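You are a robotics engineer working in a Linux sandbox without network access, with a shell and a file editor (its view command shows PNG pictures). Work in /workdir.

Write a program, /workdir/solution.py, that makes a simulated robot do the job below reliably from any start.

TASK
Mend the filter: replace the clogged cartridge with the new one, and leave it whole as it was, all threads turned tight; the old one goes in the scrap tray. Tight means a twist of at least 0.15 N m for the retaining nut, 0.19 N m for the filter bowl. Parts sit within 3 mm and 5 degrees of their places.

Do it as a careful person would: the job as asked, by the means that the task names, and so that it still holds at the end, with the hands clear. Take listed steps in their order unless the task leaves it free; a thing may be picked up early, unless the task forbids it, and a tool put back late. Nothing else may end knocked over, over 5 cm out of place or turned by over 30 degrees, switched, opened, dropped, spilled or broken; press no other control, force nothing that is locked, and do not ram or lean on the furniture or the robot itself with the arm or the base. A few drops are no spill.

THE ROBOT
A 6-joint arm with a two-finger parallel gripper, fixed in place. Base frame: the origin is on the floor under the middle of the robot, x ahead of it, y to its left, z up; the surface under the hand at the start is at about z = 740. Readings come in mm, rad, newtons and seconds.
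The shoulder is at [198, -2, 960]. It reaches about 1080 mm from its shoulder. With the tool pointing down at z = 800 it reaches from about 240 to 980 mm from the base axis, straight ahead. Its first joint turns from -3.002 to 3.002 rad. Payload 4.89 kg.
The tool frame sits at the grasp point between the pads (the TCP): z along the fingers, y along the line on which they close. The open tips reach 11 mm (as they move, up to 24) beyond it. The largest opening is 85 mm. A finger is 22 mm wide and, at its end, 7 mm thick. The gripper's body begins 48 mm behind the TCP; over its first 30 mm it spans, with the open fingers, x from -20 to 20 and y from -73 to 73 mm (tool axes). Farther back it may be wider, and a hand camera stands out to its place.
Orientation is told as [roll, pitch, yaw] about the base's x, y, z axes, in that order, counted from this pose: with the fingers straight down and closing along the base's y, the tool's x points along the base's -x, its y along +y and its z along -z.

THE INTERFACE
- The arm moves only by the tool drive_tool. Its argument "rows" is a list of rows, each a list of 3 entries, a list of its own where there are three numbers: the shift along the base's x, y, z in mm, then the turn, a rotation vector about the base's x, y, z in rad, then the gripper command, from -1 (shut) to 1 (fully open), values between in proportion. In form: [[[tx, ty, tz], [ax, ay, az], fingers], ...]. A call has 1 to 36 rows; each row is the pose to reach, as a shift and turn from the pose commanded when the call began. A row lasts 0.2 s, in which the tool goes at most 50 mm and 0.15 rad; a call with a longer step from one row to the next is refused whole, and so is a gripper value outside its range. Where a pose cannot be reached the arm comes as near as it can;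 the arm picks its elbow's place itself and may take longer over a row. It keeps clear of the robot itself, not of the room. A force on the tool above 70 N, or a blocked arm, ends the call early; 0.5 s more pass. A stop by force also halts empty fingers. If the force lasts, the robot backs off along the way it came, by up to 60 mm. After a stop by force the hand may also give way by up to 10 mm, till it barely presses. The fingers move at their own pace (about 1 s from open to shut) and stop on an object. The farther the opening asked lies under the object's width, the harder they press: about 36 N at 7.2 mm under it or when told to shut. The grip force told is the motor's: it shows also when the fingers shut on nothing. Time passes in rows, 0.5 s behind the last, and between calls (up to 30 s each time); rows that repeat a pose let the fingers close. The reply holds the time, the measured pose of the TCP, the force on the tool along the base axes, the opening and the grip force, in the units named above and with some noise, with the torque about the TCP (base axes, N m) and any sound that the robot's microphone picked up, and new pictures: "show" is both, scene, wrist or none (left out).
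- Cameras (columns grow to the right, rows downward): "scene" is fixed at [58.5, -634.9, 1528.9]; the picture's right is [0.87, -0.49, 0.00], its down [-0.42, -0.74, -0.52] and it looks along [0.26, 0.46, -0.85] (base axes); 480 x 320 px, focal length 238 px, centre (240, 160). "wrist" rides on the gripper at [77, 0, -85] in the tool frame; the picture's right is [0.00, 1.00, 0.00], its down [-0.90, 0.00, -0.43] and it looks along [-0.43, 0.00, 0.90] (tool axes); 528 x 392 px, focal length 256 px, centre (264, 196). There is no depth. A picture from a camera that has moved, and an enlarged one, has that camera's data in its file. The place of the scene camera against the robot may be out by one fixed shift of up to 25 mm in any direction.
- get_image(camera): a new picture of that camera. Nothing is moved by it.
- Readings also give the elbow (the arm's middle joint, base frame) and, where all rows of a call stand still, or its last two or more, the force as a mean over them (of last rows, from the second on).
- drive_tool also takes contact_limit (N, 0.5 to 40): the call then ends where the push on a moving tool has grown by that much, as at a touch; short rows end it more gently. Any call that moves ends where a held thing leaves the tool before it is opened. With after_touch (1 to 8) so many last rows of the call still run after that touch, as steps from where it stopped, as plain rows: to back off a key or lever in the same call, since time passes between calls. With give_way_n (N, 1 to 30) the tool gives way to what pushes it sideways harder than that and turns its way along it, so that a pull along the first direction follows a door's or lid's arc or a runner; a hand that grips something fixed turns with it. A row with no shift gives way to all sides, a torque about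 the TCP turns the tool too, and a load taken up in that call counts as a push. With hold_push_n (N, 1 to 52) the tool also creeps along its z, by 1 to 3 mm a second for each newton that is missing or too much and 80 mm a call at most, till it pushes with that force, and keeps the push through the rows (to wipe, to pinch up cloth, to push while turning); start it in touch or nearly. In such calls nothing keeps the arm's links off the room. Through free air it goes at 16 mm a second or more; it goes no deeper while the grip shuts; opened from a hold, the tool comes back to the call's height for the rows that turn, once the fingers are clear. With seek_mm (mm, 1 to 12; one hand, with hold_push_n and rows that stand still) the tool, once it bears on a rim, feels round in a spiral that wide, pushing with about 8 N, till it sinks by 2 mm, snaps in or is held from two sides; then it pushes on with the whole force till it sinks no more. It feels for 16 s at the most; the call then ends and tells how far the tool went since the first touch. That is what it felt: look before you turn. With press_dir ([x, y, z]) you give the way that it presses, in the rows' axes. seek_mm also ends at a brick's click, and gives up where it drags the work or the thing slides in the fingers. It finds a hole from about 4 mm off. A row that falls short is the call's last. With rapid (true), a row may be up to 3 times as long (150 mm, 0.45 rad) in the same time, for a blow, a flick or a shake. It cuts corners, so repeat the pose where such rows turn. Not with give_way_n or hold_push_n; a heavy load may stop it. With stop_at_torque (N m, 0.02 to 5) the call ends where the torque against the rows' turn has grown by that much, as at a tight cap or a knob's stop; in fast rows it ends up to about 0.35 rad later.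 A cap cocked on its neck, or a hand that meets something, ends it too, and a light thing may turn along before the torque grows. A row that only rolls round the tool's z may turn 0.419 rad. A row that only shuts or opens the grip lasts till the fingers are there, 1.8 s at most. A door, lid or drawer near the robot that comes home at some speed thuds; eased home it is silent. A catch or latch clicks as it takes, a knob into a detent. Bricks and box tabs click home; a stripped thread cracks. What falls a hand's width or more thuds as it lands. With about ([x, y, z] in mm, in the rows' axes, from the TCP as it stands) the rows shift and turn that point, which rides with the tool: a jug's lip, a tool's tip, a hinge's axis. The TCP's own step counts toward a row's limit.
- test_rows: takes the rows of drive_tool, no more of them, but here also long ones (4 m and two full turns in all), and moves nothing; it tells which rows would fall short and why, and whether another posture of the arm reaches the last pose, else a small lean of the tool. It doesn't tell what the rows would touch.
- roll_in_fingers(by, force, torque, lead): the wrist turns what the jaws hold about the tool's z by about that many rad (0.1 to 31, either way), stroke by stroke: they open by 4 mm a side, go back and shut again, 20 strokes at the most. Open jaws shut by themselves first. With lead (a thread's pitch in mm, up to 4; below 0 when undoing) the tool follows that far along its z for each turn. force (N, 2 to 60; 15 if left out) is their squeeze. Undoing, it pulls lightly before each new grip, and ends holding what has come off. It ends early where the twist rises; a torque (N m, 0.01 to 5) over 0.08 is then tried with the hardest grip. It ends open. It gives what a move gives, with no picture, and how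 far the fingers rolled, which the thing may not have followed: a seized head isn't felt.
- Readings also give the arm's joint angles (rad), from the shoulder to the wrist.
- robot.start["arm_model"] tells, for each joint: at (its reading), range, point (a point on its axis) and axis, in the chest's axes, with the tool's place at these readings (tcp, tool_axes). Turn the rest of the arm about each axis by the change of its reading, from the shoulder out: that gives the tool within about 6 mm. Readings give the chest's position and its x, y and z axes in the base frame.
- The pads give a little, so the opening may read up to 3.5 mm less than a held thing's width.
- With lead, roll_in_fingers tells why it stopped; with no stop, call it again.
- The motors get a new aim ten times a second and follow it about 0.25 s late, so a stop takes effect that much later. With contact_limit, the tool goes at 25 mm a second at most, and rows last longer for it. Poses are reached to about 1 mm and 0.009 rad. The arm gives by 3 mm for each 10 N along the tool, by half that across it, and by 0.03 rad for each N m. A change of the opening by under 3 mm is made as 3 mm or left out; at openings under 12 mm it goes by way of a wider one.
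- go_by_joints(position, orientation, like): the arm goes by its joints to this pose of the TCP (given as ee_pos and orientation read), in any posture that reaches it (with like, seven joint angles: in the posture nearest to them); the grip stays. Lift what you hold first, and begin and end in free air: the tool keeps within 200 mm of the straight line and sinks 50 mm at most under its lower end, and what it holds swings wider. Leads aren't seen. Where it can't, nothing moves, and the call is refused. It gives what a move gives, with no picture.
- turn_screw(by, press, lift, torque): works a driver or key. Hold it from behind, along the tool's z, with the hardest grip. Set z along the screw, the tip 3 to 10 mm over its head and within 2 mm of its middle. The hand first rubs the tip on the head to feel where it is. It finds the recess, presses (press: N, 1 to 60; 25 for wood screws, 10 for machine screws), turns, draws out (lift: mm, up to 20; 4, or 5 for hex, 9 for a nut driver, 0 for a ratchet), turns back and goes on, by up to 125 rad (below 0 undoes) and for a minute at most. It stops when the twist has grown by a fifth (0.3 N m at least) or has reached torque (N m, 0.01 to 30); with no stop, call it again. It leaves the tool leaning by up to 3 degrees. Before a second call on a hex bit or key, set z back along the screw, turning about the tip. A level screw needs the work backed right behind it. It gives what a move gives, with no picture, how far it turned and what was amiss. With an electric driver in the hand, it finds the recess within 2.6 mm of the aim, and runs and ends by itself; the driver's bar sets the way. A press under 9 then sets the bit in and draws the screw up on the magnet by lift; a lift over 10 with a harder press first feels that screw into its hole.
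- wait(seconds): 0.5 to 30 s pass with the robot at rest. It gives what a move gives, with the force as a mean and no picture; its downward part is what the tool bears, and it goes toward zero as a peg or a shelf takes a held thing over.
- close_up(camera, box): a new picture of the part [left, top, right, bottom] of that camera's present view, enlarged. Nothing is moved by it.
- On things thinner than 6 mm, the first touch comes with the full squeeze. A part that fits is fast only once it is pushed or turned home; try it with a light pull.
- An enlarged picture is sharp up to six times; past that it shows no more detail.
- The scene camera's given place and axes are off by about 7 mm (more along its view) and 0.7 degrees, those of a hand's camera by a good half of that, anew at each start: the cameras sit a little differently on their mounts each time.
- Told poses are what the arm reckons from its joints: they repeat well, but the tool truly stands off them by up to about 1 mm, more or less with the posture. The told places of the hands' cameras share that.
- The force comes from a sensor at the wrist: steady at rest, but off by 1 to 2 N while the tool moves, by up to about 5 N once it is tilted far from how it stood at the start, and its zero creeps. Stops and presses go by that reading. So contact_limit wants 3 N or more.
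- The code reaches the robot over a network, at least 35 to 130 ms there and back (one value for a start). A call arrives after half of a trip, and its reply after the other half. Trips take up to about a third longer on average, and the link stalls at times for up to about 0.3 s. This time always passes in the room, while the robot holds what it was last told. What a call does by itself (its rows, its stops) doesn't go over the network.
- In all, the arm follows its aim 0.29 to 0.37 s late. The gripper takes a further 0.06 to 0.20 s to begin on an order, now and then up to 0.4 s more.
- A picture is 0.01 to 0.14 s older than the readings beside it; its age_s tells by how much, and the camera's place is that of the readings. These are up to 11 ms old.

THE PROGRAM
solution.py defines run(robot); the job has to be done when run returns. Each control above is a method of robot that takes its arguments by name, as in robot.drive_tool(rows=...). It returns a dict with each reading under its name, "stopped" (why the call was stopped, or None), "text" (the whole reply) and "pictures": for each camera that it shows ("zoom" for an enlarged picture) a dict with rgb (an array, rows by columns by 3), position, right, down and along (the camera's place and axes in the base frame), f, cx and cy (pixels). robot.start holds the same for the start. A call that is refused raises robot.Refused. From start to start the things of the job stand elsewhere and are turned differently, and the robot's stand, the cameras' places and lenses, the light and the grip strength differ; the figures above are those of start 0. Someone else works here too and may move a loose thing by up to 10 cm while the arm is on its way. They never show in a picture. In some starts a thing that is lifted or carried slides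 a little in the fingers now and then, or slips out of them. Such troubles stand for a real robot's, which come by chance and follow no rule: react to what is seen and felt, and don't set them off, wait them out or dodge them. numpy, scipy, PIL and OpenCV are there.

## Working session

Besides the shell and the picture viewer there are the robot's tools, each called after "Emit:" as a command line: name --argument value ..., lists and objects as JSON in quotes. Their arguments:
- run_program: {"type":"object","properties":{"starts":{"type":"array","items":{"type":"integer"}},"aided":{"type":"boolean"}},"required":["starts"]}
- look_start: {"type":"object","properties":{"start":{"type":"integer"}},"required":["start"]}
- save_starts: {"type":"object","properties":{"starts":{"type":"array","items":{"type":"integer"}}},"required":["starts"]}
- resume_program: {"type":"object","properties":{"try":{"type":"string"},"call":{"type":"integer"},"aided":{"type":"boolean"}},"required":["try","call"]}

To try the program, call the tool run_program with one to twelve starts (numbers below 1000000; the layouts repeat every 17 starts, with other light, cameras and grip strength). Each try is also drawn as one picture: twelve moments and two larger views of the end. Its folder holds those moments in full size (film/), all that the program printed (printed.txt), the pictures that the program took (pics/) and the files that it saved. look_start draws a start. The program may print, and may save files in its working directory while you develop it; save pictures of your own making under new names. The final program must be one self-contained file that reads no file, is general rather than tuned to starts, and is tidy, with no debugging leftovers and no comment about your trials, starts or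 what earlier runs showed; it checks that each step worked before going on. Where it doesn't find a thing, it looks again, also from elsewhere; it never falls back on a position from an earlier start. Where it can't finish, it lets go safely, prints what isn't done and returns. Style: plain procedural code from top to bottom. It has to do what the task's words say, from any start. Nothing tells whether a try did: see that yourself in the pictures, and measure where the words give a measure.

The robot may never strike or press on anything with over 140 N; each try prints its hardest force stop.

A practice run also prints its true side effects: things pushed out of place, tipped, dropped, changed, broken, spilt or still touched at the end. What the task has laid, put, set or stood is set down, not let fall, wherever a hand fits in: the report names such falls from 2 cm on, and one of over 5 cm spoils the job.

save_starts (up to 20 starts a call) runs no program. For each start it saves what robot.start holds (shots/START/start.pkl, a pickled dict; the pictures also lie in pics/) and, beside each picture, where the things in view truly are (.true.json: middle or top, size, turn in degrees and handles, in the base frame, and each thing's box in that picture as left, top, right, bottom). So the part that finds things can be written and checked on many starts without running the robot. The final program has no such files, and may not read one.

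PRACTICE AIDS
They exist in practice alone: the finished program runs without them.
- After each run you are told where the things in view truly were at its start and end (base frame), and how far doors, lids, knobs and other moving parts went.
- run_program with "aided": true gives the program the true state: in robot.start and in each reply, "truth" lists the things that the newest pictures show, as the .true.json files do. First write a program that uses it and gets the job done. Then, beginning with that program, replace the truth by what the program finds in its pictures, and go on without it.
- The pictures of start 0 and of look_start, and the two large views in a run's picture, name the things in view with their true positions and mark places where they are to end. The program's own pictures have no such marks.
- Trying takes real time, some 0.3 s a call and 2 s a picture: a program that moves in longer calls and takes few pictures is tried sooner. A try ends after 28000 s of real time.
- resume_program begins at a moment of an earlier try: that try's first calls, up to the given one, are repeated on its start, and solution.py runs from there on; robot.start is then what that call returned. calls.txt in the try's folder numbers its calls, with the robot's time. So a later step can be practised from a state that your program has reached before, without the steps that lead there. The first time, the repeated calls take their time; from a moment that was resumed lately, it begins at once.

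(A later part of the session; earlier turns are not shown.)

```bash
cd /workdir; cat runs/044_start308/printed.txt | tail -40; wc -l runs/044_start308/log.txt; grep -n "602" runs/044_start308/log.txt | head; cat dev/src/devtail.py; cat dev/src/x_fault.py; ls runs/044_start308 | head -20
```

```text
FAULT (0, 'guard') [  0.  54. 245.] call 39
Trying again: the guard slipped out of the fingers.
FAULT (1, 'baffle') [-97. -27. 178.] call 303
Trying again: the baffle slipped out of the fingers.
Trying again: the nut is no longer where it was.
FAULT (1, 'nut') [-111.   21.  118.] call 348
Trying again: the nut slipped out of the fingers.
FAULT (1, 'guard') [ 84.  52. 245.] call 602
Trying again: the guard slipped out of the fingers.
Trying again: the guard did not go onto the filter.
Trying again: the guard did not go onto the filter.
Trying again: the guard did not go onto the filter.
Trying again: the guard did not go onto the filter.
Trying again: the guard has shifted in the fingers.
Trying again: the guard did not go onto the filter.
Trying again: the guard did not go onto the filter.
Stopped because the guard has shifted in the fingers. Not done: fitting the guard.
calls 850 cpu 89
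2225 runs/044_start308/log.txt
1330: 602     drive n7 t1454.5 p[554.6, -648.3, 985.4] o[-0.003, 0.004, -0.707] F[0.5, 0.8, 0.0] Tz0.05 w50.5 g42.5   
1489: 648           drive n6 t1565.9 p[521.7, -551.0, 936.3] o[-0.001, 0.002, 0.602] F[0.4, -0.3, 0.3] Tz0.03 w85.2 g0.0   
1619:                 < fit guard (0.36,[ 334.   -602.52  765.9 ],[ 0.8 -0.6  0. ])
1625:                 < fit guard (0.65,[ 369.37 -602.02  827.99],[-0.01  0.01 -1.  ])
1626:                 < fit guard (0.65,[ 369.35 -602.02  827.95],[-0.01  0.02 -1.  ])
1664:                 < fit guard (0.65,[ 369.35 -602.02  827.95],[-0.01  0.01 -1.  ])
1666:                 < fit guard (0.65,[ 369.36 -602.02  827.96],[-0.01  0.01 -1.  ])
1966:           < fit guard (0.60,[ 373.93 -602.13  740.  ],[-0.   -0.02  1.  ])


# ======== development only ========
import pickle, time, traceback
LOG = open('log.txt', 'w')
def log(*a): print(*a, file=LOG, flush=True)
np.set_printoptions(precision=2, suppress=True, linewidth=200)
TRUE = {'guard': 'bowl guard', 'bowl': 'filter bowl', 'nut': 'retaining nut', 'baffle': 'baffle', 'old cartridge': 'clogged cartridge', 'new cartridge': 'cartridge'}
DEV = dict(n=0, depth=0, truth={})
class Spy:
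    def __init__(s, r): s.r = r; s.start = r.start; s.Refused = r.Refused
    def __getattr__(s, k):
        f = getattr(s.r, k)
        def g(**kw):
            r = f(**kw); DEV['n'] += 1
            pad = f"{DEV['n']:4d} " + '  ' * DEV['depth']
            if r.get('pictures'):
                pic = list(r['pictures'].values())[0]
                pickle.dump(dict(pic=pic, truth=r.get('truth'), world={a: b for a, b in world.items() if a not in ('cells', 'clutter')},
                                 r={a: b for a, b in arm['reading'].items() if a != 'pictures'}, holds=arm['holds']), open(f"p{DEV['n']:04d}.pkl", 'wb'))
                log(pad + k, kw.get('box', ''))
            elif 'ee_pos' in r:
                rows = kw.get('rows', [])
                log(pad + f"{k[:5]} n{len(rows)} t{r['time']} p{r['ee_pos']} o{r['orientation']} F{r['force']} Tz{r['ft_torque'][2]} w{r['grip_width']} g{r['grasp_force']}",
                    {a: b for a, b in kw.items() if a != 'rows'} or '', (r['stopped'] or '')[:70], [l for l in r['text'].split('\n') if 'sound' in l or 'hear' in l] or '')
            for t in r.get('truth') or []:
                if 'centre' in t:
                    key = (tuple(t['centre']), t['tilt'])
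                    held = arm['holds'] and TRUE[arm['holds']] == t['name']
                    if held and 'ee_pos' in arm['reading']:
                        rr = r if 'ee_pos' in r else arm['reading']
                        A = Rotation.from_euler('xyz', rr['orientation']).as_matrix() @ FINGERS_DOWN
                        rel = (np.array(t['centre']) - rr['ee_pos']) @ A
                        p = PARTS[arm['holds']]; rel[2] -= p['grip'] - p['height'] / 2
                        if abs(rel).max() > 1.8 or t['tilt'] > 1: log(pad + '   HELD', t['name'], rel, 'tilt', t['tilt'])
                    elif DEV['truth'].get(t['name']) != key:
                        log(pad + '   TRUTH', t['name'], t['centre'], 'yaw', t['yaw'], 'tilt', t['tilt'])
                    DEV['truth'][t['name']] = key
            return r
        return g
def short(v):
    if isinstance(v, dict): return 'view'
    if isinstance(v, (list, tuple)): return '(' + ','.join(short(x) for x in v[:4]) + ')'
    if isinstance(v, (float, np.floating)): return f'{v:.2f}'
    return str(v)[:60]
def traced(name, quiet=False):
    f = globals()[name]
    def g(*a, **kw):
        pad = '     ' + '  ' * DEV['depth']
        if not quiet: log(pad + '> ' + name, ' '.join(short(x) for x in a))
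        DEV['depth'] += 1
        try: r = f(*a, **kw)
        except Exception as e:
            log(pad + '! ' + name, repr(e)); raise
        finally: DEV['depth'] -= 1
        if r is not None: log(pad + '< ' + name, short(a[1]) if name == 'fit' else '', short(r))
        if name == 'solve_camera': log(pad + 'CAL', world['filter'], world['correction'][:3], np.degrees(world['correction'][3:]))
        if name == 'map_table': pickle.dump(world, open('world.pkl', 'wb'))
        return r
    globals()[name] = g
for _n in ('find_filter survey measure_filter solve_camera map_table find examine resting_pose find_tray height_on_filter offset_from_grip pick_up set_down park '
           'get_at stand_up turn_over turning_place seek snap_guard touch_guard free_hand quarter_turn stroke unscrew screw_down take_off put_on scrap in_tray strip build withdraw').split():
    if _n in globals(): traced(_n)
for _n in 'window_phase fit guard_sightings see_tray shows_colour best_way feel_down'.split():
    if _n in globals(): traced(_n, True)
_run = run
def run(robot):
    t0 = time.process_time()
    try: _run(Spy(robot))
    except Exception: print(traceback.format_exc()[-1200:])
    print('calls', DEV['n'], 'cpu', round(time.process_time() - t0))
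import random
FAULT = dict(plan=None, step=None, moves=0)
_move, _keep = move, keep_trying
def keep_trying(step, name):
    if step is size_up: return _keep(step, name)
    if FAULT['plan'] is None:
        rnd = FAULT['rnd'] = random.Random(int(world['correction'][0] * 1e6))
        jobs = [(s, n) for s in (0, 1) for n in ('guard', 'bowl', 'nut', 'baffle', ('old cartridge', 'new cartridge')[s])]
        FAULT['plan'] = {job: (rnd.choice((0, 1, 1)), rnd.uniform(0.25, 1)) for job in rnd.sample(jobs, 4)}
    FAULT.update(step=(int(step is build), name), moves=0)
    return _keep(step, name)
def move(place=None, yaw=None, tilt=None, step=35.0, turn=0.13, **limits):
    job = FAULT['step']
    if arm['holds'] and job in (FAULT['plan'] or {}) and not limits and place is not None and np.linalg.norm(place - arm['pose'][:3]) > 30:
        k, part = FAULT['plan'][job]
        if FAULT['moves'] == k:
            del FAULT['plan'][job]
            _move(arm['pose'][:3] + part * (place - arm['pose'][:3]), step=step)
            print('FAULT', job, np.round(arm['pose'][:3] - above(world['filter'], 0)), 'call', DEV['n']); log('FAULT')
            set_fingers(arm['width'] + 6); set_fingers(0); check_grip()
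        FAULT['moves'] += 1
    return _move(place, yaw, tilt, step, turn, **limits)
calls.txt
film
film.png
log.txt
p0003.pkl
p0005.pkl
p0007.pkl
p0009.pkl
p0011.pkl
p0013.pkl
p0015.pkl
p0017.pkl
p0019.pkl
p0021.pkl
p0023.pkl
p0030.pkl
p0031.pkl
p0033.pkl
p0043.pkl
p0045.pkl
```

```bash
cd /workdir; sed -n 1325,1960p runs/044_start308/log.txt | grep -v "< fit" | cut -c1-190 | head -260
```

```text
 598     drive n3 t1444.3 p[661.3, -582.7, 815.8] o[0.003, 0.004, -0.705] F[0.2, 0.3, 0.6] Tz0.02 w69.2 g0.1   
 599     drive n3 t1446.2 p[661.3, -582.7, 815.9] o[0.003, 0.004, -0.705] F[0.3, 0.9, 0.8] Tz0.03 w50.5 g42.7   
 600     drive n11 t1449.1 p[661.4, -582.6, 831.3] o[0.003, 0.004, -0.705] F[-0.3, 0.4, -1.1] Tz0.01 w50.5 g42.6 {'contact_limit': 15}  
       > put_on guard
 601     drive n13 t1452.4 p[661.2, -582.6, 985.5] o[0.003, 0.004, -0.705] F[-0.2, 0.5, -0.4] Tz0.03 w50.5 g42.4   
 602     drive n7 t1454.5 p[554.6, -648.3, 985.4] o[-0.003, 0.004, -0.707] F[0.5, 0.8, 0.0] Tz0.05 w50.5 g42.5   
FAULT
 603     drive n3 t1456.0 p[554.7, -648.2, 985.4] o[-0.003, 0.004, -0.707] F[0.4, 0.7, 0.5] Tz0.05 w56.5 g0.0   ['heard: thud']
 603        HELD bowl guard [-72.35 268.47 189.31] tilt 90
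 604     drive n3 t1458.5 p[554.7, -648.2, 985.5] o[-0.003, 0.002, -0.707] F[0.1, 0.9, 0.4] Tz0.04 w0.0 g35.2   
 604        HELD bowl guard [-33.52 276.45 189.61] tilt 90
       ! put_on Trouble('the guard slipped out of the fingers')
     ! build Trouble('the guard slipped out of the fingers')
     > free_hand 
     > build guard
       > height_on_filter guard
 605     drive n5 t1460.2 p[470.1, -700.4, 936.4] o[0.002, 0.007, -0.97] F[0.5, 0.5, 0.8] Tz0.02 w85.2 g0.0   
 606     close_up [162, 112, 375, 270]
       > stand_up guard
         > get_at guard
           > find guard
 607         drive n7 t1462.6 p[554.8, -648.2, 1100.6] o[-0.004, 0.003, -0.855] F[-0.4, 0.3, 0.4] Tz0.03 w85.2 g0.1   
 608         get_image 
             > examine guard [ 761.78 -458.61  765.9 ]
 609           drive n16 t1466.7 p[761.5, -458.7, 936.1] o[-0.002, 0.005, 0.869] F[-0.3, 0.1, 0.4] Tz0.03 w85.2 g0.1   
 610           get_image 
               > resting_pose view [267.13 155.98] guard
 611             close_up [183, 93, 353, 220]
 612             close_up [160, 76, 377, 237]
               < resting_pose  ([ 723.   -488.97  765.9 ],[0.8  0.61 0.  ])
             < examine  True
         > turning_place guard
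         < turning_place  ([ 520.45 -545.58  765.4 ],0.09)
         > pick_up guard
           < best_way  (113.60,[ 759.6 -461.1  771.9],0.65,69.00)
 614       drive n4 t1473.5 p[759.6, -461.0, 936.3] o[-0.002, 0.005, 0.664] F[-0.2, 0.2, 0.3] Tz0.02 w69.2 g0.1   
 615         drive n24 t1479.9 p[759.7, -461.0, 795.5] o[-0.002, 0.005, 0.665] F[-0.2, 0.5, 1.0] Tz0.04 w69.2 g0.0 {'contact_limit': 4}  
 616         drive n6 t1482.0 p[759.7, -461.0, 771.9] o[-0.002, 0.005, 0.665] F[-0.2, 0.3, 1.4] Tz0.03 w69.2 g0.0 {'contact_limit': 4}  
 617       drive n3 t1483.9 p[759.7, -461.0, 772.2] o[-0.002, 0.005, 0.663] F[-0.1, 0.3, 1.1] Tz0.04 w50.8 g41.7   
 617          TRUTH bowl guard [760.0, -461.0, 766.0] yaw -52.0 tilt 90
 618       drive n11 t1486.8 p[759.7, -460.9, 788.0] o[-0.002, 0.005, 0.663] F[-0.1, 0.2, -0.3] Tz0.04 w50.8 g41.8 {'contact_limit': 15}  
 618          HELD bowl guard [ -0.21  -0.25 -22.  ] tilt 90
 619     drive n13 t1490.1 p[759.4, -460.9, 942.2] o[-0.002, 0.005, 0.663] F[0.2, 0.4, -0.3] Tz-0.01 w50.8 g42.0   
 619        HELD bowl guard [ -0.45  -0.43 -21.8 ] tilt 90
 620     drive n24 t1495.6 p[561.8, -530.8, 942.5] o[0.0, 0.004, -2.396] F[-0.1, 0.4, 0.2] Tz0.02 w50.8 g42.2   
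 620        HELD bowl guard [ -0.01   0.28 -22.5 ] tilt 90
 621     drive n7 t1497.7 p[520.5, -545.5, 941.8] o[0.0, 0.005, -3.033] F[0.1, 0.4, -0.1] Tz0.02 w50.8 g42.2   
 621        HELD bowl guard [  0.52  -0.44 -22.2 ] tilt 90
         > set_down 
 622         drive n24 t1504.1 p[520.7, -545.3, 801.6] o[0.0, 0.005, -3.033] F[-0.1, 0.5, 0.1] Tz0.05 w50.8 g42.4 {'contact_limit': 4}  
 622            HELD bowl guard [  0.3   -0.27 -22.4 ] tilt 90
 623         drive n5 t1505.9 p[520.6, -545.2, 784.1] o[0.0, 0.005, -3.033] F[0.2, 0.1, 0.4] Tz0.04 w50.8 g42.2 {'contact_limit': 4}  
 623            HELD bowl guard [  0.38  -0.16 -21.9 ] tilt 90
 624         drive n22 t1508.2 p[520.8, -545.2, 772.4] o[0.0, 0.005, -3.033] F[-0.5, 0.0, 0.9] Tz0.05 w50.8 g42.4 {'contact_limit': 4} stopped in row 8: the force on the tool changed by as m
 624            HELD bowl guard [  0.19  -0.18 -22.6 ] tilt 90
           < feel_down  32.00
 625       drive n3 t1509.9 p[520.9, -545.2, 772.5] o[0.0, 0.005, -3.042] F[-0.7, 0.5, 1.2] Tz0.04 w67.5 g0.2   
 625          TRUTH bowl guard [522.0, -550.0, 766.0] yaw 96.0 tilt 90
 626       drive n7 t1512.0 p[520.6, -545.2, 936.4] o[0.0, 0.005, -3.042] F[0.4, 0.5, 0.2] Tz0.01 w67.5 g0.0   
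         < set_down  True
         > free_hand 
         > get_at guard
           > find guard
             > examine guard [ 520.45 -545.58  765.9 ]
 627           drive n24 t1517.5 p[520.3, -545.4, 936.4] o[0.004, 0.0, -0.024] F[0.0, 0.1, 0.3] Tz0.03 w85.2 g0.1   
 628           drive n7 t1519.6 p[520.3, -545.3, 936.5] o[0.005, 0.0, 0.598] F[-0.2, 0.4, 0.6] Tz0.04 w85.2 g0.0   
 629           get_image 
               > resting_pose view [260.59 155.59] guard
 630             close_up [176, 93, 347, 219]
 631             close_up [153, 76, 370, 236]
               < resting_pose  ([ 476.01 -556.15  765.9 ],[0.99 0.1  0.  ])
             < examine  True
         > turning_place guard
         < turning_place  ([ 520.45 -545.58  765.4 ],0.09)
         > turn_over guard 0.10
 633       drive n6 t1526.6 p[521.9, -551.3, 936.3] o[0.004, 0.0, 0.117] F[0.1, 0.4, 0.1] Tz0.02 w69.2 g0.0   
 634       drive n7 t1528.7 p[521.4, -551.3, 936.7] o[-0.009, -0.519, 0.12] F[-1.4, 0.9, -0.5] Tz-0.05 w69.2 g0.0   
 635         drive n24 t1534.2 p[522.2, -551.2, 841.5] o[-0.009, -0.519, 0.12] F[-0.6, 0.7, -0.5] Tz-0.03 w69.2 g0.0 {'contact_limit': 4}  
 636         drive n20 t1539.0 p[522.1, -551.4, 771.6] o[-0.009, -0.519, 0.12] F[-0.8, 1.2, -0.2] Tz-0.06 w69.2 g0.1 {'contact_limit': 4}  
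 637       drive n3 t1540.9 p[522.1, -551.4, 771.8] o[-0.009, -0.519, 0.12] F[-0.8, 1.4, 2.7] Tz-0.06 w50.8 g42.0   
 637          TRUTH bowl guard [522.0, -552.0, 766.0] yaw 96.0 tilt 90
 638       drive n11 t1543.8 p[522.3, -551.6, 787.0] o[-0.009, -0.519, 0.12] F[-1.1, 0.9, -1.6] Tz-0.05 w50.8 g43.0 {'contact_limit': 15}  
 638          HELD bowl guard [  3.17   0.68 -23.91] tilt 90
 639       drive n4 t1545.3 p[521.4, -550.9, 840.3] o[-0.009, -0.519, 0.12] F[-1.6, 0.8, -1.2] Tz-0.06 w50.8 g43.0   
 639          HELD bowl guard [  3.48  -0.   -23.73] tilt 90
 640       drive n15 t1549.0 p[521.8, -551.8, 840.4] o[0.017, 1.051, 0.127] F[1.4, -0.3, 2.1] Tz-0.01 w50.8 g42.6   
 640          HELD bowl guard [  3.39   0.46 -24.27] tilt 180
 641       drive n3 t1550.3 p[526.7, -550.5, 840.2] o[0.017, 1.049, 0.127] F[1.1, -0.5, 1.4] Tz-0.06 w50.8 g43.1   
 641          HELD bowl guard [  2.68   0.14 -23.94] tilt 180
           > set_down 
 642           drive n10 t1553.1 p[526.9, -551.0, 798.3] o[0.017, 1.049, 0.127] F[1.7, -0.3, 2.2] Tz-0.04 w50.8 g43.0 {'contact_limit': 4}  
 642              HELD bowl guard [  3.59  -0.33 -24.17] tilt 180
 643           drive n24 t1555.5 p[527.1, -550.7, 785.8] o[0.014, 1.051, 0.126] F[1.2, -0.8, 2.7] Tz-0.04 w50.8 g42.7 {'contact_limit': 4} stopped in row 9: the force on the tool changed by 
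 643              HELD bowl guard [  3.2    0.4  -23.81] tilt 180
             < feel_down  45.40
 644         drive n3 t1557.2 p[527.1, -550.7, 785.8] o[0.014, 1.051, 0.126] F[1.5, -0.4, 2.6] Tz-0.04 w66.5 g0.1   
 645         drive n8 t1559.5 p[527.6, -550.7, 875.2] o[0.014, 1.051, 0.126] F[1.6, -0.1, 2.1] Tz-0.01 w66.5 g0.1   
 646         drive n11 t1562.5 p[527.3, -550.6, 875.7] o[-0.004, 0.002, 0.115] F[-0.1, 0.5, -0.3] Tz0.02 w66.5 g0.1   
 647         drive n4 t1564.0 p[526.8, -550.5, 936.3] o[-0.004, 0.002, 0.115] F[0.3, 0.5, 0.6] Tz0.02 w66.5 g0.0   
           < set_down  True
         > free_hand 
         > get_at guard
           > find guard
             > examine guard [ 521.77 -551.42  786.4 ]
 648           drive n6 t1565.9 p[521.7, -551.0, 936.3] o[-0.001, 0.002, 0.602] F[0.4, -0.3, 0.3] Tz0.03 w85.2 g0.0   
 649           get_image 
               > resting_pose view [267.7  172.74] guard
 650             close_up [185, 111, 351, 234]
 651             close_up [163, 95, 373, 251]
               < resting_pose  ([ 521.13 -551.7   740.4 ],[0. 0. 1.])
             < examine  True
       > pick_up guard
         < best_way  (63.97,[ 521.13 -551.7   815.4 ],-0.81,69.00)
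 652     drive n13 t1572.7 p[521.1, -551.9, 936.3] o[-0.005, 0.001, -0.799] F[0.3, 0.2, 0.5] Tz0.03 w69.2 g0.2   
 653       drive n23 t1578.7 p[521.2, -551.8, 815.5] o[-0.005, 0.001, -0.799] F[0.2, 0.1, 0.7] Tz0.03 w69.2 g0.0 {'contact_limit': 4}  
         > offset_from_grip guard
 654       close_up [129, 147, 412, 357]
         < offset_from_grip  [ 0.13  0.59 -0.  ]
 655     drive n3 t1580.2 p[521.9, -551.0, 815.7] o[-0.005, 0.001, -0.799] F[0.0, 0.2, 0.5] Tz0.01 w69.2 g0.1   
 656     drive n3 t1582.1 p[521.8, -551.1, 815.9] o[-0.003, 0.001, -0.799] F[-0.2, 0.1, 2.7] Tz0.04 w51.2 g42.6   
 657     drive n11 t1585.0 p[521.6, -550.9, 831.3] o[-0.005, 0.001, -0.799] F[-0.3, 0.3, -0.4] Tz0.03 w51.2 g42.4 {'contact_limit': 15}  
 657        HELD bowl guard [1.03 0.34 0.3 ] tilt 180
       > put_on guard
 658     drive n13 t1588.3 p[521.4, -551.0, 985.4] o[-0.005, 0.001, -0.799] F[-0.2, -0.2, -0.1] Tz0.01 w51.2 g43.0   
 658        HELD bowl guard [ 0.25 -0.14  0.4 ] tilt 180
 659     drive n9 t1590.8 p[470.4, -700.4, 984.9] o[0.002, 0.0, -0.964] F[0.3, 1.0, 0.1] Tz0.03 w51.2 g42.9   
 659        HELD bowl guard [ 0.56 -0.16  0.9 ] tilt 180
 660     close_up [128, 148, 413, 359]
 660        HELD bowl guard [ 0.56 -0.16  0.9 ] tilt 180
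         < window_phase  -1.22
 661     drive n3 t1592.6 p[470.4, -700.3, 984.8] o[0.002, 0.0, -0.875] F[-0.1, 0.9, 0.0] Tz0.02 w51.2 g42.8   
 661        HELD bowl guard [ 0.49 -0.17  0.8 ] tilt 180
         > offset_from_grip guard
 662       close_up [130, 147, 413, 357]
 662          HELD bowl guard [ 0.49 -0.17  0.8 ] tilt 180
         < offset_from_grip  [-0.13  0.47  0.  ]
 663     drive n3 t1594.1 p[470.4, -700.3, 984.8] o[0.002, 0.0, -0.875] F[0.0, 0.4, -0.2] Tz0.03 w51.2 g41.9   
 663        HELD bowl guard [ 0.49 -0.17  0.8 ] tilt 180
 664       drive n24 t1596.7 p[470.9, -700.9, 954.1] o[0.002, 0.0, -0.875] F[0.2, 0.3, 1.2] Tz0.0 w51.2 g42.3 {'contact_limit': 6} stopped in row 10: the force on the tool changed by as much
 664          HELD bowl guard [0.63 0.59 1.1 ] tilt 180
         < feel_down  213.70
         > seek 
 665       drive n3 t1614.0 p[469.6, -702.3, 953.4] o[-0.004, -0.003, -0.864] F[0.2, 0.6, 7.1] Tz0.05 w51.2 g41.8 {'hold_push_n': 8, 'seek_mm': 5}  
 665          HELD bowl guard [ 0.71 -0.14  0.4 ] tilt 180
         < seek  213.00
       ! put_on Trouble('the guard did not go onto the filter')
     ! build Trouble('the guard did not go onto the filter')
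     > free_hand 
 666   drive n5 t1615.8 p[469.0, -702.0, 981.3] o[0.004, 0.005, -0.864] F[-0.2, 0.6, -0.3] Tz0.01 w51.2 g42.7   
 666      HELD bowl guard [0.61 0.53 0.31] tilt 179
       > park guard
         < best_way  (62.29,[ 370.45 -600.58  815.48],-1.02,67.20)
 667     drive n8 t1618.1 p[370.7, -600.5, 985.3] o[0.004, 0.007, -1.017] F[-0.5, 0.1, 0.1] Tz0.02 w51.2 g42.0   
 667        HELD bowl guard [0.06 0.4  0.3 ] tilt 179
         > set_down 
 668         drive n24 t1624.5 p[370.4, -600.8, 845.2] o[0.004, 0.007, -1.016] F[0.1, 0.1, 0.0] Tz0.04 w51.2 g42.2 {'contact_limit': 4}  
 668            HELD bowl guard [ 0.69 -0.04  0.21] tilt 179
 669         drive n5 t1626.3 p[370.6, -600.9, 827.5] o[0.004, 0.007, -1.016] F[0.1, 0.6, -0.1] Tz0.03 w51.2 g42.0 {'contact_limit': 4}  
 669            HELD bowl guard [ 0.87 -0.15  0.51] tilt 179
 670         drive n24 t1628.6 p[370.7, -600.9, 815.7] o[0.004, 0.007, -1.016] F[-0.2, 0.1, 1.0] Tz0.04 w51.2 g42.4 {'contact_limit': 4} stopped in row 8: the force on the tool changed by as
 670            HELD bowl guard [ 0.93 -0.24  0.71] tilt 179
           < feel_down  75.30
 671       drive n3 t1630.3 p[370.7, -600.9, 815.7] o[0.004, 0.007, -1.016] F[-0.1, -0.1, 0.9] Tz0.04 w67.2 g0.1   
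 671          TRUTH bowl guard [370.0, -600.0, 786.0] yaw 101.0 tilt 180
 672       drive n6 t1632.2 p[371.1, -600.5, 936.5] o[0.004, 0.007, -1.016] F[-0.2, 0.1, 0.0] Tz0.03 w67.2 g0.1   
         < set_down  True
     > build guard
       > stand_up guard
         > get_at guard
           > find guard
             > examine guard [ 370.45 -600.58  786.4 ]
 673           drive n13 t1635.5 p[371.0, -600.5, 936.5] o[0.002, 0.007, -2.417] F[-0.3, 0.4, -0.1] Tz0.02 w85.2 g0.1   
 674           get_image 
               > resting_pose view [265.06 175.91] guard
 675             close_up [185, 115, 350, 237]
 676             close_up [163, 99, 372, 254]
               < resting_pose  ([ 370.8  -600.52  832.4 ],[ 0.  0. -1.])
             < examine  True
         > turning_place guard
         < turning_place  ([ 520.45 -545.58  765.4 ],0.09)
         > pick_up guard
           < best_way  (61.74,[ 370.8  -600.52  815.4 ],-1.02,69.00)
 678       drive n13 t1655.3 p[371.1, -600.6, 936.4] o[0.005, 0.007, -1.019] F[0.4, 0.3, 0.2] Tz0.02 w69.2 g0.0   
 679         drive n23 t1661.2 p[371.1, -601.0, 815.1] o[0.005, 0.007, -1.021] F[0.2, 0.7, 0.9] Tz0.04 w69.2 g0.0 {'contact_limit': 4}  
 680       drive n3 t1663.1 p[371.0, -601.0, 815.4] o[0.005, 0.007, -1.021] F[0.0, 0.1, 0.8] Tz0.04 w51.2 g42.3   
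 680          TRUTH bowl guard [371.0, -600.0, 786.0] yaw 101.0 tilt 180
 681       drive n11 t1666.0 p[370.9, -600.9, 830.9] o[0.005, 0.007, -1.021] F[-0.2, 0.1, 0.1] Tz0.01 w51.2 g42.1 {'contact_limit': 15}  
 681          HELD bowl guard [ 0.51  0.41 -0.09] tilt 180
 682     drive n13 t1669.4 p[371.0, -600.6, 985.2] o[0.005, 0.007, -1.021] F[-0.1, 0.4, 0.1] Tz0.02 w51.2 g42.5   
 682        HELD bowl guard [1.16 0.69 0.21] tilt 180
 683     drive n11 t1672.3 p[520.7, -545.7, 985.5] o[0.005, 0.007, 0.087] F[-0.5, 0.4, 0.2] Tz0.03 w51.2 g42.2   
 683        HELD bowl guard [ 0.52 -0.39  0.5 ] tilt 180
         > set_down 
 684         drive n24 t1678.6 p[520.9, -545.8, 844.6] o[0.005, 0.007, 0.087] F[-0.6, 0.1, 0.6] Tz0.03 w51.2 g42.2 {'contact_limit': 4}  
 684            HELD bowl guard [ 0.71 -0.27  0.6 ] tilt 180
 685         drive n5 t1680.4 p[520.8, -545.9, 827.6] o[0.005, 0.007, 0.087] F[0.0, 0.4, 0.1] Tz0.04 w51.2 g42.5 {'contact_limit': 4}  
 685            HELD bowl guard [ 0.6  -0.18  0.6 ] tilt 180
 686         drive n24 t1682.8 p[520.6, -545.4, 815.3] o[0.005, 0.007, 0.087] F[0.1, 0.4, 1.2] Tz0.04 w51.2 g42.3 {'contact_limit': 4} stopped in row 9: the force on the tool changed by as m
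 686            HELD bowl guard [1.35 0.39 0.31] tilt 180
           < feel_down  74.90
 687       drive n3 t1684.5 p[520.6, -545.4, 815.3] o[0.005, 0.007, 0.087] F[0.1, 0.1, 0.9] Tz0.04 w67.2 g0.1   
 688       drive n6 t1686.4 p[520.6, -545.7, 936.3] o[0.005, 0.007, 0.087] F[-0.4, 0.7, 0.3] Tz0.03 w67.2 g0.1   
         < set_down  True
         > free_hand 
         > get_at guard
           > find guard
             > examine guard [ 520.45 -545.58  786.4 ]
 689           drive n20 t1691.1 p[520.8, -545.4, 936.4] o[0.002, 0.007, -2.206] F[0.2, 0.5, 0.2] Tz0.02 w85.2 g0.0   
 690           get_image 
               > resting_pose view [264.04 175.96] guard
 691             close_up [184, 116, 349, 238]
               < resting_pose  ([ 519.91 -546.43  740.4 ],[0. 0. 1.])
             < examine  True
       > pick_up guard
         < best_way  (67.44,[ 519.91 -546.43  815.4 ],-0.81,69.00)
 692     drive n13 t1695.2 p[520.8, -546.4, 936.4] o[0.004, 0.007, -0.81] F[-0.4, 0.4, 0.4] Tz0.04 w69.2 g0.1   
 693       drive n23 t1701.2 p[520.4, -546.8, 815.9] o[0.005, 0.007, -0.81] F[0.1, 0.6, 1.1] Tz0.04 w69.2 g0.2 {'contact_limit': 4}  
         > offset_from_grip guard
 694       close_up [130, 147, 413, 357]
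         < offset_from_grip  [-1.22  1.16  0.  ]
 695     drive n3 t1702.7 p[519.5, -546.2, 815.0] o[0.005, 0.007, -0.81] F[0.3, 0.5, 0.4] Tz0.04 w69.2 g0.1   
 696     drive n3 t1704.4 p[519.6, -546.2, 815.2] o[0.004, 0.007, -0.81] F[0.3, 0.5, 1.1] Tz0.03 w50.8 g42.9   
 697     drive n11 t1707.3 p[519.2, -545.7, 830.9] o[0.004, 0.007, -0.81] F[0.2, 0.3, 0.1] Tz0.02 w50.8 g42.2 {'contact_limit': 15}  
 697        HELD bowl guard [ 0.44  0.22 -0.1 ] tilt 180
       > put_on guard
 698     drive n13 t1710.7 p[519.4, -545.5, 985.2] o[0.004, 0.007, -0.81] F[0.2, 0.0, -0.2] Tz0.02 w50.8 g42.8   
 698        HELD bowl guard [ 0.43 -0.06  0.2 ] tilt 180
 699     drive n9 t1713.2 p[470.5, -700.2, 985.3] o[0.002, 0.0, -0.978] F[0.2, 0.6, -0.3] Tz0.04 w50.8 g42.3   
 699        HELD bowl guard [ 0.45 -0.36  0.3 ] tilt 180
 700     close_up [128, 148, 412, 359]
 700        HELD bowl guard [ 0.45 -0.36  0.3 ] tilt 180
         < window_phase  -1.46
 701     drive n4 t1715.1 p[470.7, -700.2, 985.1] o[0.0, 0.009, -0.846] F[-0.1, 0.3, -0.1] Tz0.04 w50.8 g42.3   
 701        HELD bowl guard [ 0.35 -0.39  0.1 ] tilt 180
         > offset_from_grip guard
 702       close_up [129, 146, 413, 357]
 702          HELD bowl guard [1.1  0.27 0.11] tilt 180
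         < offset_from_grip  [-0.16  0.01  0.  ]
 703     drive n3 t1716.7 p[470.6, -700.2, 985.1] o[0.002, 0.009, -0.846] F[-0.2, 0.3, -0.3] Tz0.03 w50.8 g42.2   
 703        HELD bowl guard [ 0.29 -0.37  0.1 ] tilt 180
 704       drive n24 t1719.5 p[470.9, -700.7, 953.1] o[0.002, 0.007, -0.846] F[0.2, 0.2, 1.4] Tz0.02 w50.8 g42.7 {'contact_limit': 6} stopped in row 11: the force on the tool changed by as m
 704          HELD bowl guard [0.25 0.48 0.1 ] tilt 180
         < feel_down  212.70
         > seek 
 705       drive n3 t1736.8 p[468.5, -698.4, 953.1] o[-0.005, -0.005, -0.807] F[0.0, -3.8, 9.9] Tz0.07 w50.8 g42.6 {'hold_push_n': 8, 'seek_mm': 5}  
 705          HELD bowl guard [0.78 0.06 0.1 ] tilt 179
         < seek  212.70
       ! put_on Trouble('the guard did not go onto the filter')
     ! build Trouble('the guard did not go onto the filter')
     > free_hand 
 706   drive n5 t1738.5 p[467.7, -696.2, 980.8] o[0.012, 0.006, -0.806] F[-0.4, 0.3, -0.2] Tz0.02 w50.8 g42.0   
 706      HELD bowl guard [ 0.49  0.7  -0.19] tilt 179
       > park guard
         < best_way  (62.49,[ 370.45 -600.58  815.53],-1.02,66.80)
 707     drive n8 t1741.0 p[370.9, -601.2, 985.3] o[0.011, 0.012, -1.016] F[-0.2, 0.2, -0.2] Tz0.04 w50.8 g42.0   
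 707        HELD bowl guard [ 0.63  0.41 -0.68] tilt 179
         > set_down 
 708         drive n24 t1747.3 p[370.8, -601.1, 844.6] o[0.011, 0.012, -1.016] F[-0.2, 0.3, 0.4] Tz0.03 w50.8 g42.4 {'contact_limit': 4}  
 708            HELD bowl guard [ 0.49  0.43 -0.39] tilt 179
 709         drive n5 t1749.2 p[370.8, -601.4, 827.3] o[0.011, 0.012, -1.016] F[-0.3, 0.1, 0.4] Tz0.04 w50.8 g42.1 {'contact_limit': 4}  
```

View /workdir/runs/044_start308/film.png

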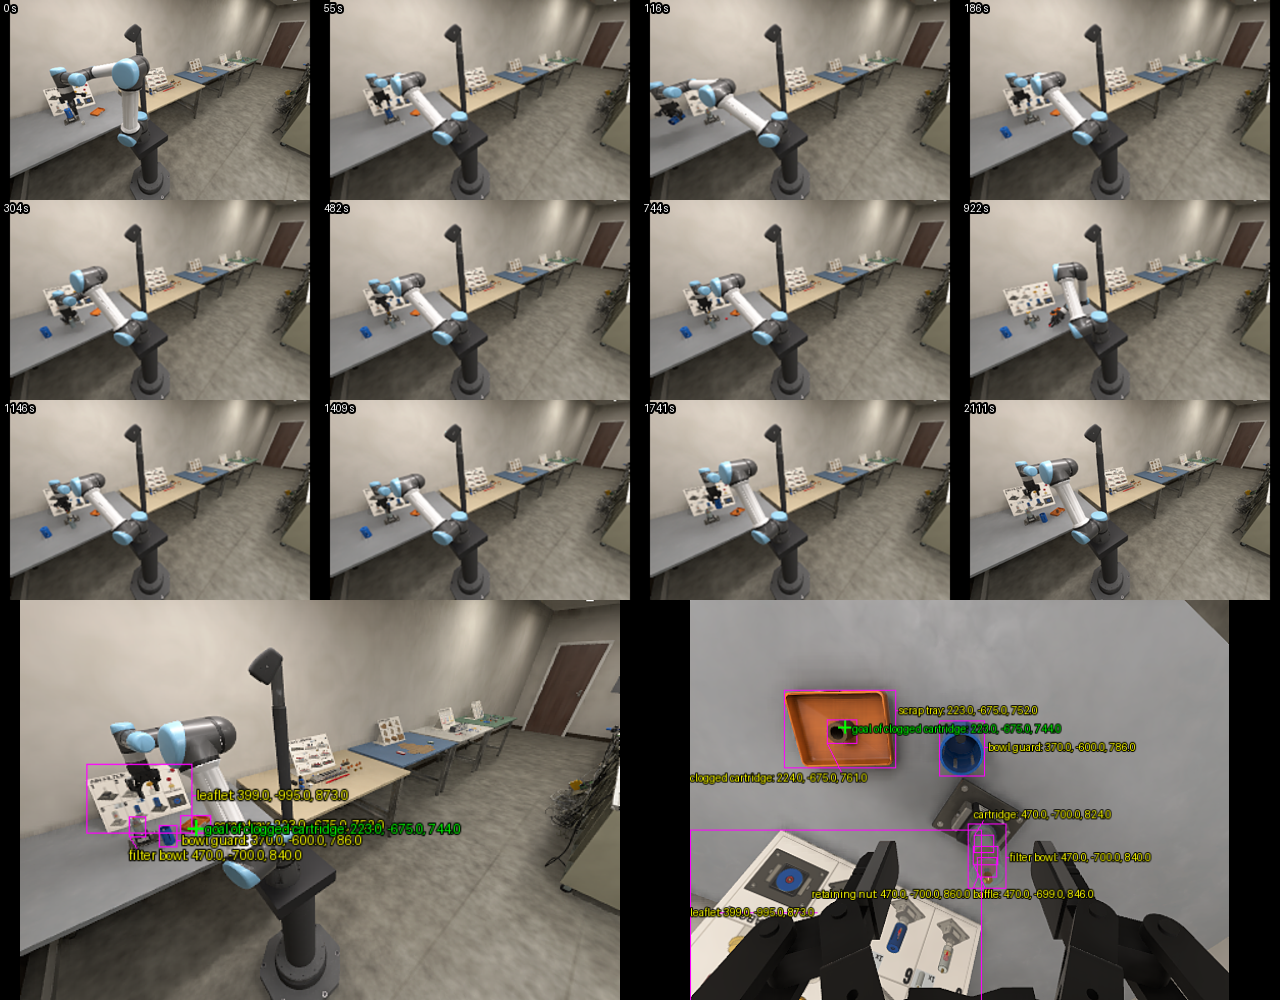

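```bash
cd /workdir/dev; cat t_multi.py; cat t_rest.py; cat util.py; sed -n 1325,2225p ../runs/044_start308/log.txt | grep -A8 "> resting_pose" | grep -v drive | cut -c1-150 | head -120
```

```text
import sys
from util import *
ims=[]
for a in sys.argv[1:]:
    run,ns=a.split(':')
    for n in ns.split(','):
        im=load(f'/workdir/runs/{run}/p{int(n):04d}.pkl')['pic']['rgb'].copy()
        cv2.putText(im,run[-7:]+' '+n,(5,20),0,0.7,(255,255,255),2); ims.append(im)
sheet(ims)
# replays resting_pose on logged pictures
import sys,glob,re,time; sys.path.insert(0,'src')
import main as E
from util import *
from multiprocessing import Pool
TRUE = {'guard': 'bowl guard', 'bowl': 'filter bowl', 'nut': 'retaining nut', 'baffle': 'baffle', 'old cartridge': 'clogged cartridge', 'new cartridge': 'cartridge'}
def cases(run):
    L=open(run+'/log.txt').read().split('\n')
    for i,l in enumerate(L):
        m=re.search(r'> resting_pose view \[(.*)\] (.*)',l)
        if m:
            w=[x for x in L[:i] if 'get_image' in x][-1].split()[0]; z=[]; old=None
            for x in L[i+1:]:
                if 'close_up' in x: z.append(x.split()[0])
                if '< resting_pose' in x: old=x.split('resting_pose')[1]
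                if '< resting_pose' in x or '< examine' in x or '> resting' in x: break
            yield run,int(w),[int(a) for a in z],np.array(m[1].split(),float),m[2].strip(),old
def one(c):
    run,w,z,px,name,old=c
    d=load(f'{run}/p{w:04d}.pkl'); E.world.update(d['world']); wide=E.view_of(d['pic'],E.world['correction'])
    zs=[E.view_of(load(f'{run}/p{n:04d}.pkl')['pic'],E.world['correction']) for n in z]; used=[]
    def lc(*a): used.append(1); return zs[min(len(used),len(zs))-1]
    E.look_closely=lc
    t=time.time(); r=E.resting_pose(wide,px,name); t=time.time()-t
    T=[t for t in d['truth'] or [] if t['name']==TRUE[name] and 'centre' in t]
    v=zs[-1]
    cm=E.colour_match(v,name,*r) if r else None
    return run[-11:],w,name,len(used),round(t,1),r and np.round(np.degrees(np.arccos(r[1][2]))),r and np.round(cm,2),T and (T[0]['tilt'],r and np.round(E.middle_of(name,*r)-T[0]['centre'],1)),(draw(E,v,E.PARTS[name],*r) if r else v['rgb'])
if __name__=='__main__':
    C=[c for a in sys.argv[1:] for run in sorted(glob.glob(f'../runs/{a}*')) for c in cases(run)]
    import os
    if os.environ.get('ONLY'): C=[c for c in C if c[4]==os.environ['ONLY']][::int(os.environ.get('STEP',1))]
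    R=Pool().map(one,C,1)
    odd=[r for r in R if r[3]>1 or r[5] is None or r[5]>0 or r[6][1]>0.08]
    print(len(R),'cases',len(odd),'odd')
    for r in odd[:40]: print(*r[:-1])
    if odd: sheet([r[-1] for r in odd[:20]],cols=5,scale=0.6)
import pickle, numpy as np, cv2
from PIL import Image
np.set_printoptions(precision=2,suppress=True,linewidth=170)
def load(f): return pickle.load(open(f,'rb'))
def sheet(ims,out='/tmp/m.png',cols=4,scale=0.8):
    ims=[np.dstack([i]*3) if i.ndim==2 else i for i in ims]
    ims=[np.pad(i[:392,:528],((0,max(0,392-i.shape[0])),(0,max(0,528-i.shape[1])),(0,0))) for i in ims]
    while len(ims)%cols: ims.append(ims[0]*0)
    M=np.vstack([np.hstack(ims[r:r+cols]) for r in range(0,len(ims),cols)])
    Image.fromarray(M).resize((int(M.shape[1]*scale),int(M.shape[0]*scale)),Image.LANCZOS).save(out)
def draw(E,view,part,foot,axis,im=None,col=(0,255,0)):
    im=view['rgb'].copy() if im is None else im
    for u,v in E.project(view,E.outline(part,foot,axis,view['eye'])[0]):
        if abs(u)<5000 and abs(v)<5000: cv2.circle(im,(int(round(u)),int(round(v))),1,col,-1)
    return im
               > resting_pose view [267.13 155.98] guard
 611             close_up [183, 93, 353, 220]
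                 < fit guard (0.33,[ 757.8  -460.91  740.4 ],[0. 0. 1.])
                 < fit guard (0.33,[ 757.8  -460.92  740.4 ],[0. 0. 1.])
                 < fit guard (0.33,[ 757.81 -460.91  740.4 ],[0. 0. 1.])
                 < fit guard (0.34,[ 758.59 -459.55  832.4 ],[ 0.  0. -1.])
                 < fit guard (0.34,[ 758.59 -459.55  832.4 ],[ 0.  0. -1.])
                 < fit guard (0.34,[ 758.6  -459.55  832.4 ],[ 0.  0. -1.])
 612             close_up [160, 76, 377, 237]
--
               > resting_pose view [260.59 155.59] guard
 630             close_up [176, 93, 347, 219]
                 < fit guard (0.29,[ 524.73 -553.96  740.4 ],[0. 0. 1.])
                 < fit guard (0.29,[ 523.47 -554.05  740.4 ],[0. 0. 1.])
                 < fit guard (0.27,[ 524.66 -553.87  740.4 ],[0. 0. 1.])
                 < fit guard (0.21,[ 524.57 -558.53  832.4 ],[ 0.  0. -1.])
                 < fit guard (0.21,[ 524.58 -558.55  832.4 ],[ 0.  0. -1.])
                 < fit guard (0.22,[ 524.53 -558.56  832.4 ],[ 0.  0. -1.])
 631             close_up [153, 76, 370, 236]
--
               > resting_pose view [267.7  172.74] guard
 650             close_up [185, 111, 351, 234]
                 < fit guard (0.74,[ 521.13 -551.7   740.4 ],[0. 0. 1.])
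                 < fit guard (0.74,[ 521.13 -551.7   740.4 ],[0. 0. 1.])
                 < fit guard (0.32,[ 534.38 -539.4   740.4 ],[0. 0. 1.])
                 < fit guard (0.63,[ 521.14 -551.72  832.4 ],[ 0.  0. -1.])
                 < fit guard (0.63,[ 521.14 -551.73  832.4 ],[ 0.  0. -1.])
                 < fit guard (0.63,[ 521.14 -551.73  832.4 ],[ 0.  0. -1.])
 651             close_up [163, 95, 373, 251]
--
               > resting_pose view [265.06 175.91] guard
 675             close_up [185, 115, 350, 237]
                 < fit guard (0.42,[ 368.12 -601.82  740.4 ],[0. 0. 1.])
                 < fit guard (0.42,[ 368.12 -601.82  740.4 ],[0. 0. 1.])
                 < fit guard (0.42,[ 368.11 -601.82  740.4 ],[0. 0. 1.])
                 < fit guard (0.60,[ 370.8  -600.52  832.4 ],[ 0.  0. -1.])
                 < fit guard (0.60,[ 370.79 -600.52  832.4 ],[ 0.  0. -1.])
                 < fit guard (0.60,[ 370.8  -600.52  832.4 ],[ 0.  0. -1.])
 676             close_up [163, 99, 372, 254]
--
               > resting_pose view [264.04 175.96] guard
 691             close_up [184, 116, 349, 238]
                 < fit guard (0.82,[ 519.91 -546.43  740.4 ],[0. 0. 1.])
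                 < fit guard (0.82,[ 519.92 -546.43  740.4 ],[0. 0. 1.])
                 < fit guard (0.82,[ 519.91 -546.43  740.4 ],[0. 0. 1.])
                 < fit guard (0.78,[ 519.97 -546.59  832.4 ],[ 0.  0. -1.])
                 < fit guard (0.77,[ 519.98 -546.57  832.4 ],[ 0.  0. -1.])
                 < fit guard (0.78,[ 519.95 -546.6   832.4 ],[ 0.  0. -1.])
               < resting_pose  ([ 519.91 -546.43  740.4 ],[0. 0. 1.])
--
               > resting_pose view [265.01 174.04] guard
 715             close_up [184, 114, 349, 236]
                 < fit guard (0.80,[ 371.47 -600.32  740.4 ],[0. 0. 1.])
                 < fit guard (0.80,[ 371.47 -600.33  740.4 ],[0. 0. 1.])
                 < fit guard (0.80,[ 371.46 -600.32  740.4 ],[0. 0. 1.])
                 < fit guard (0.63,[ 371.49 -600.34  832.4 ],[ 0.  0. -1.])
                 < fit guard (0.63,[ 371.48 -600.34  832.4 ],[ 0.  0. -1.])
                 < fit guard (0.63,[ 371.49 -600.34  832.4 ],[ 0.  0. -1.])
               < resting_pose  ([ 371.47 -600.32  740.4 ],[0. 0. 1.])
--
               > resting_pose view [261.82 177.67] guard
 739             close_up [181, 117, 345, 239]
                 < fit guard (0.74,[ 373.31 -603.44  740.4 ],[0. 0. 1.])
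                 < fit guard (0.74,[ 373.31 -603.44  740.4 ],[0. 0. 1.])
                 < fit guard (0.39,[ 391.96 -597.07  740.4 ],[0. 0. 1.])
                 < fit guard (0.61,[ 373.32 -603.5   832.4 ],[ 0.  0. -1.])
                 < fit guard (0.61,[ 373.32 -603.5   832.4 ],[ 0.  0. -1.])
                 < fit guard (0.61,[ 373.31 -603.5   832.4 ],[ 0.  0. -1.])
 740             close_up [158, 101, 367, 256]
--
               > resting_pose view [268.87 177.23] guard
 764             close_up [189, 116, 353, 239]
                 < fit guard (0.84,[ 373.59 -603.2   740.4 ],[0. 0. 1.])
                 < fit guard (0.84,[ 373.59 -603.2   740.4 ],[0. 0. 1.])
                 < fit guard (0.84,[ 373.59 -603.2   740.4 ],[0. 0. 1.])
                 < fit guard (0.77,[ 373.57 -603.36  832.4 ],[ 0.  0. -1.])
                 < fit guard (0.77,[ 373.57 -603.35  832.4 ],[ 0.  0. -1.])
                 < fit guard (0.77,[ 373.59 -603.34  832.4 ],[ 0.  0. -1.])
               < resting_pose  ([ 373.59 -603.2   740.4 ],[0. 0. 1.])
--
               > resting_pose view [264.35 175.31] guard
 784             close_up [184, 115, 348, 238]
                 < fit guard (0.78,[ 370.86 -600.36  740.4 ],[0. 0. 1.])
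                 < fit guard (0.78,[ 370.86 -600.36  740.4 ],[0. 0. 1.])
                 < fit guard (0.78,[ 370.86 -600.37  740.4 ],[0. 0. 1.])
                 < fit guard (0.62,[ 370.86 -600.34  832.4 ],[ 0.  0. -1.])
                 < fit guard (0.62,[ 370.87 -600.34  832.4 ],[ 0.  0. -1.])
                 < fit guard (0.62,[ 370.87 -600.35  832.4 ],[ 0.  0. -1.])
               < resting_pose  ([ 370.86 -600.36  740.4 ],[0. 0. 1.])
--
               > resting_pose view [255.65 176.64] guard
 808             close_up [174, 116, 339, 238]
                 < fit guard (0.77,[ 375.74 -606.48  740.4 ],[0. 0. 1.])
                 < fit guard (0.77,[ 375.74 -606.47  740.4 ],[0. 0. 1.])
                 < fit guard (0.33,[ 392.37 -598.15  740.4 ],[0. 0. 1.])
                 < fit guard (0.64,[ 375.72 -606.51  832.4 ],[ 0.  0. -1.])
                 < fit guard (0.64,[ 375.72 -606.51  832.4 ],[ 0.  0. -1.])
                 < fit guard (0.64,[ 375.72 -606.51  832.4 ],[ 0.  0. -1.])
               < resting_pose  ([ 375.74 -606.48  740.4 ],[0. 0. 1.])
--
               > resting_pose view [266.   177.98] guard
 832             close_up [187, 117, 351, 239]
                 < fit guard (0.78,[ 370.75 -600.85  740.4 ],[0. 0. 1.])
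                 < fit guard (0.78,[ 370.75 -600.85  740.4 ],[0. 0. 1.])
                 < fit guard (0.77,[ 370.75 -600.85  740.4 ],[0. 0. 1.])
                 < fit guard (0.68,[ 370.79 -600.85  832.4 ],[ 0.  0. -1.])
                 < fit guard (0.68,[ 370.79 -600.85  832.4 ],[ 0.  0. -1.])
                 < fit guard (0.30,[ 357.14 -614.18  832.4 ],[ 0.  0. -1.])
               < resting_pose  ([ 370.75 -600.85  740.4 ],[0. 0. 1.])
```

```bash
cd /workdir/dev; python3 t_multi.py 044_start308:650,675,691,715,764,611,612,631; grep -n "resting_pose view.*guard" -A1 ../runs/044_start308/log.txt | head -20
```

```text
154:               > resting_pose view [263.55 156.87] guard
155-  50             close_up [179, 94, 350, 220]
--
221:               > resting_pose view [262.42 157.99] guard
222-  70             close_up [178, 95, 349, 221]
--
290:               > resting_pose view [266.03 173.66] guard
291-  92             close_up [184, 112, 350, 235]
--
1307:               > resting_pose view [265.82 172.57] guard
1308- 594             close_up [185, 112, 350, 235]
--
1353:               > resting_pose view [267.13 155.98] guard
1354- 611             close_up [183, 93, 353, 220]
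--
1423:               > resting_pose view [260.59 155.59] guard
1424- 630             close_up [176, 93, 347, 219]
--
1491:               > resting_pose view [267.7  172.74] guard
1492- 650             close_up [185, 111, 351, 234]
```

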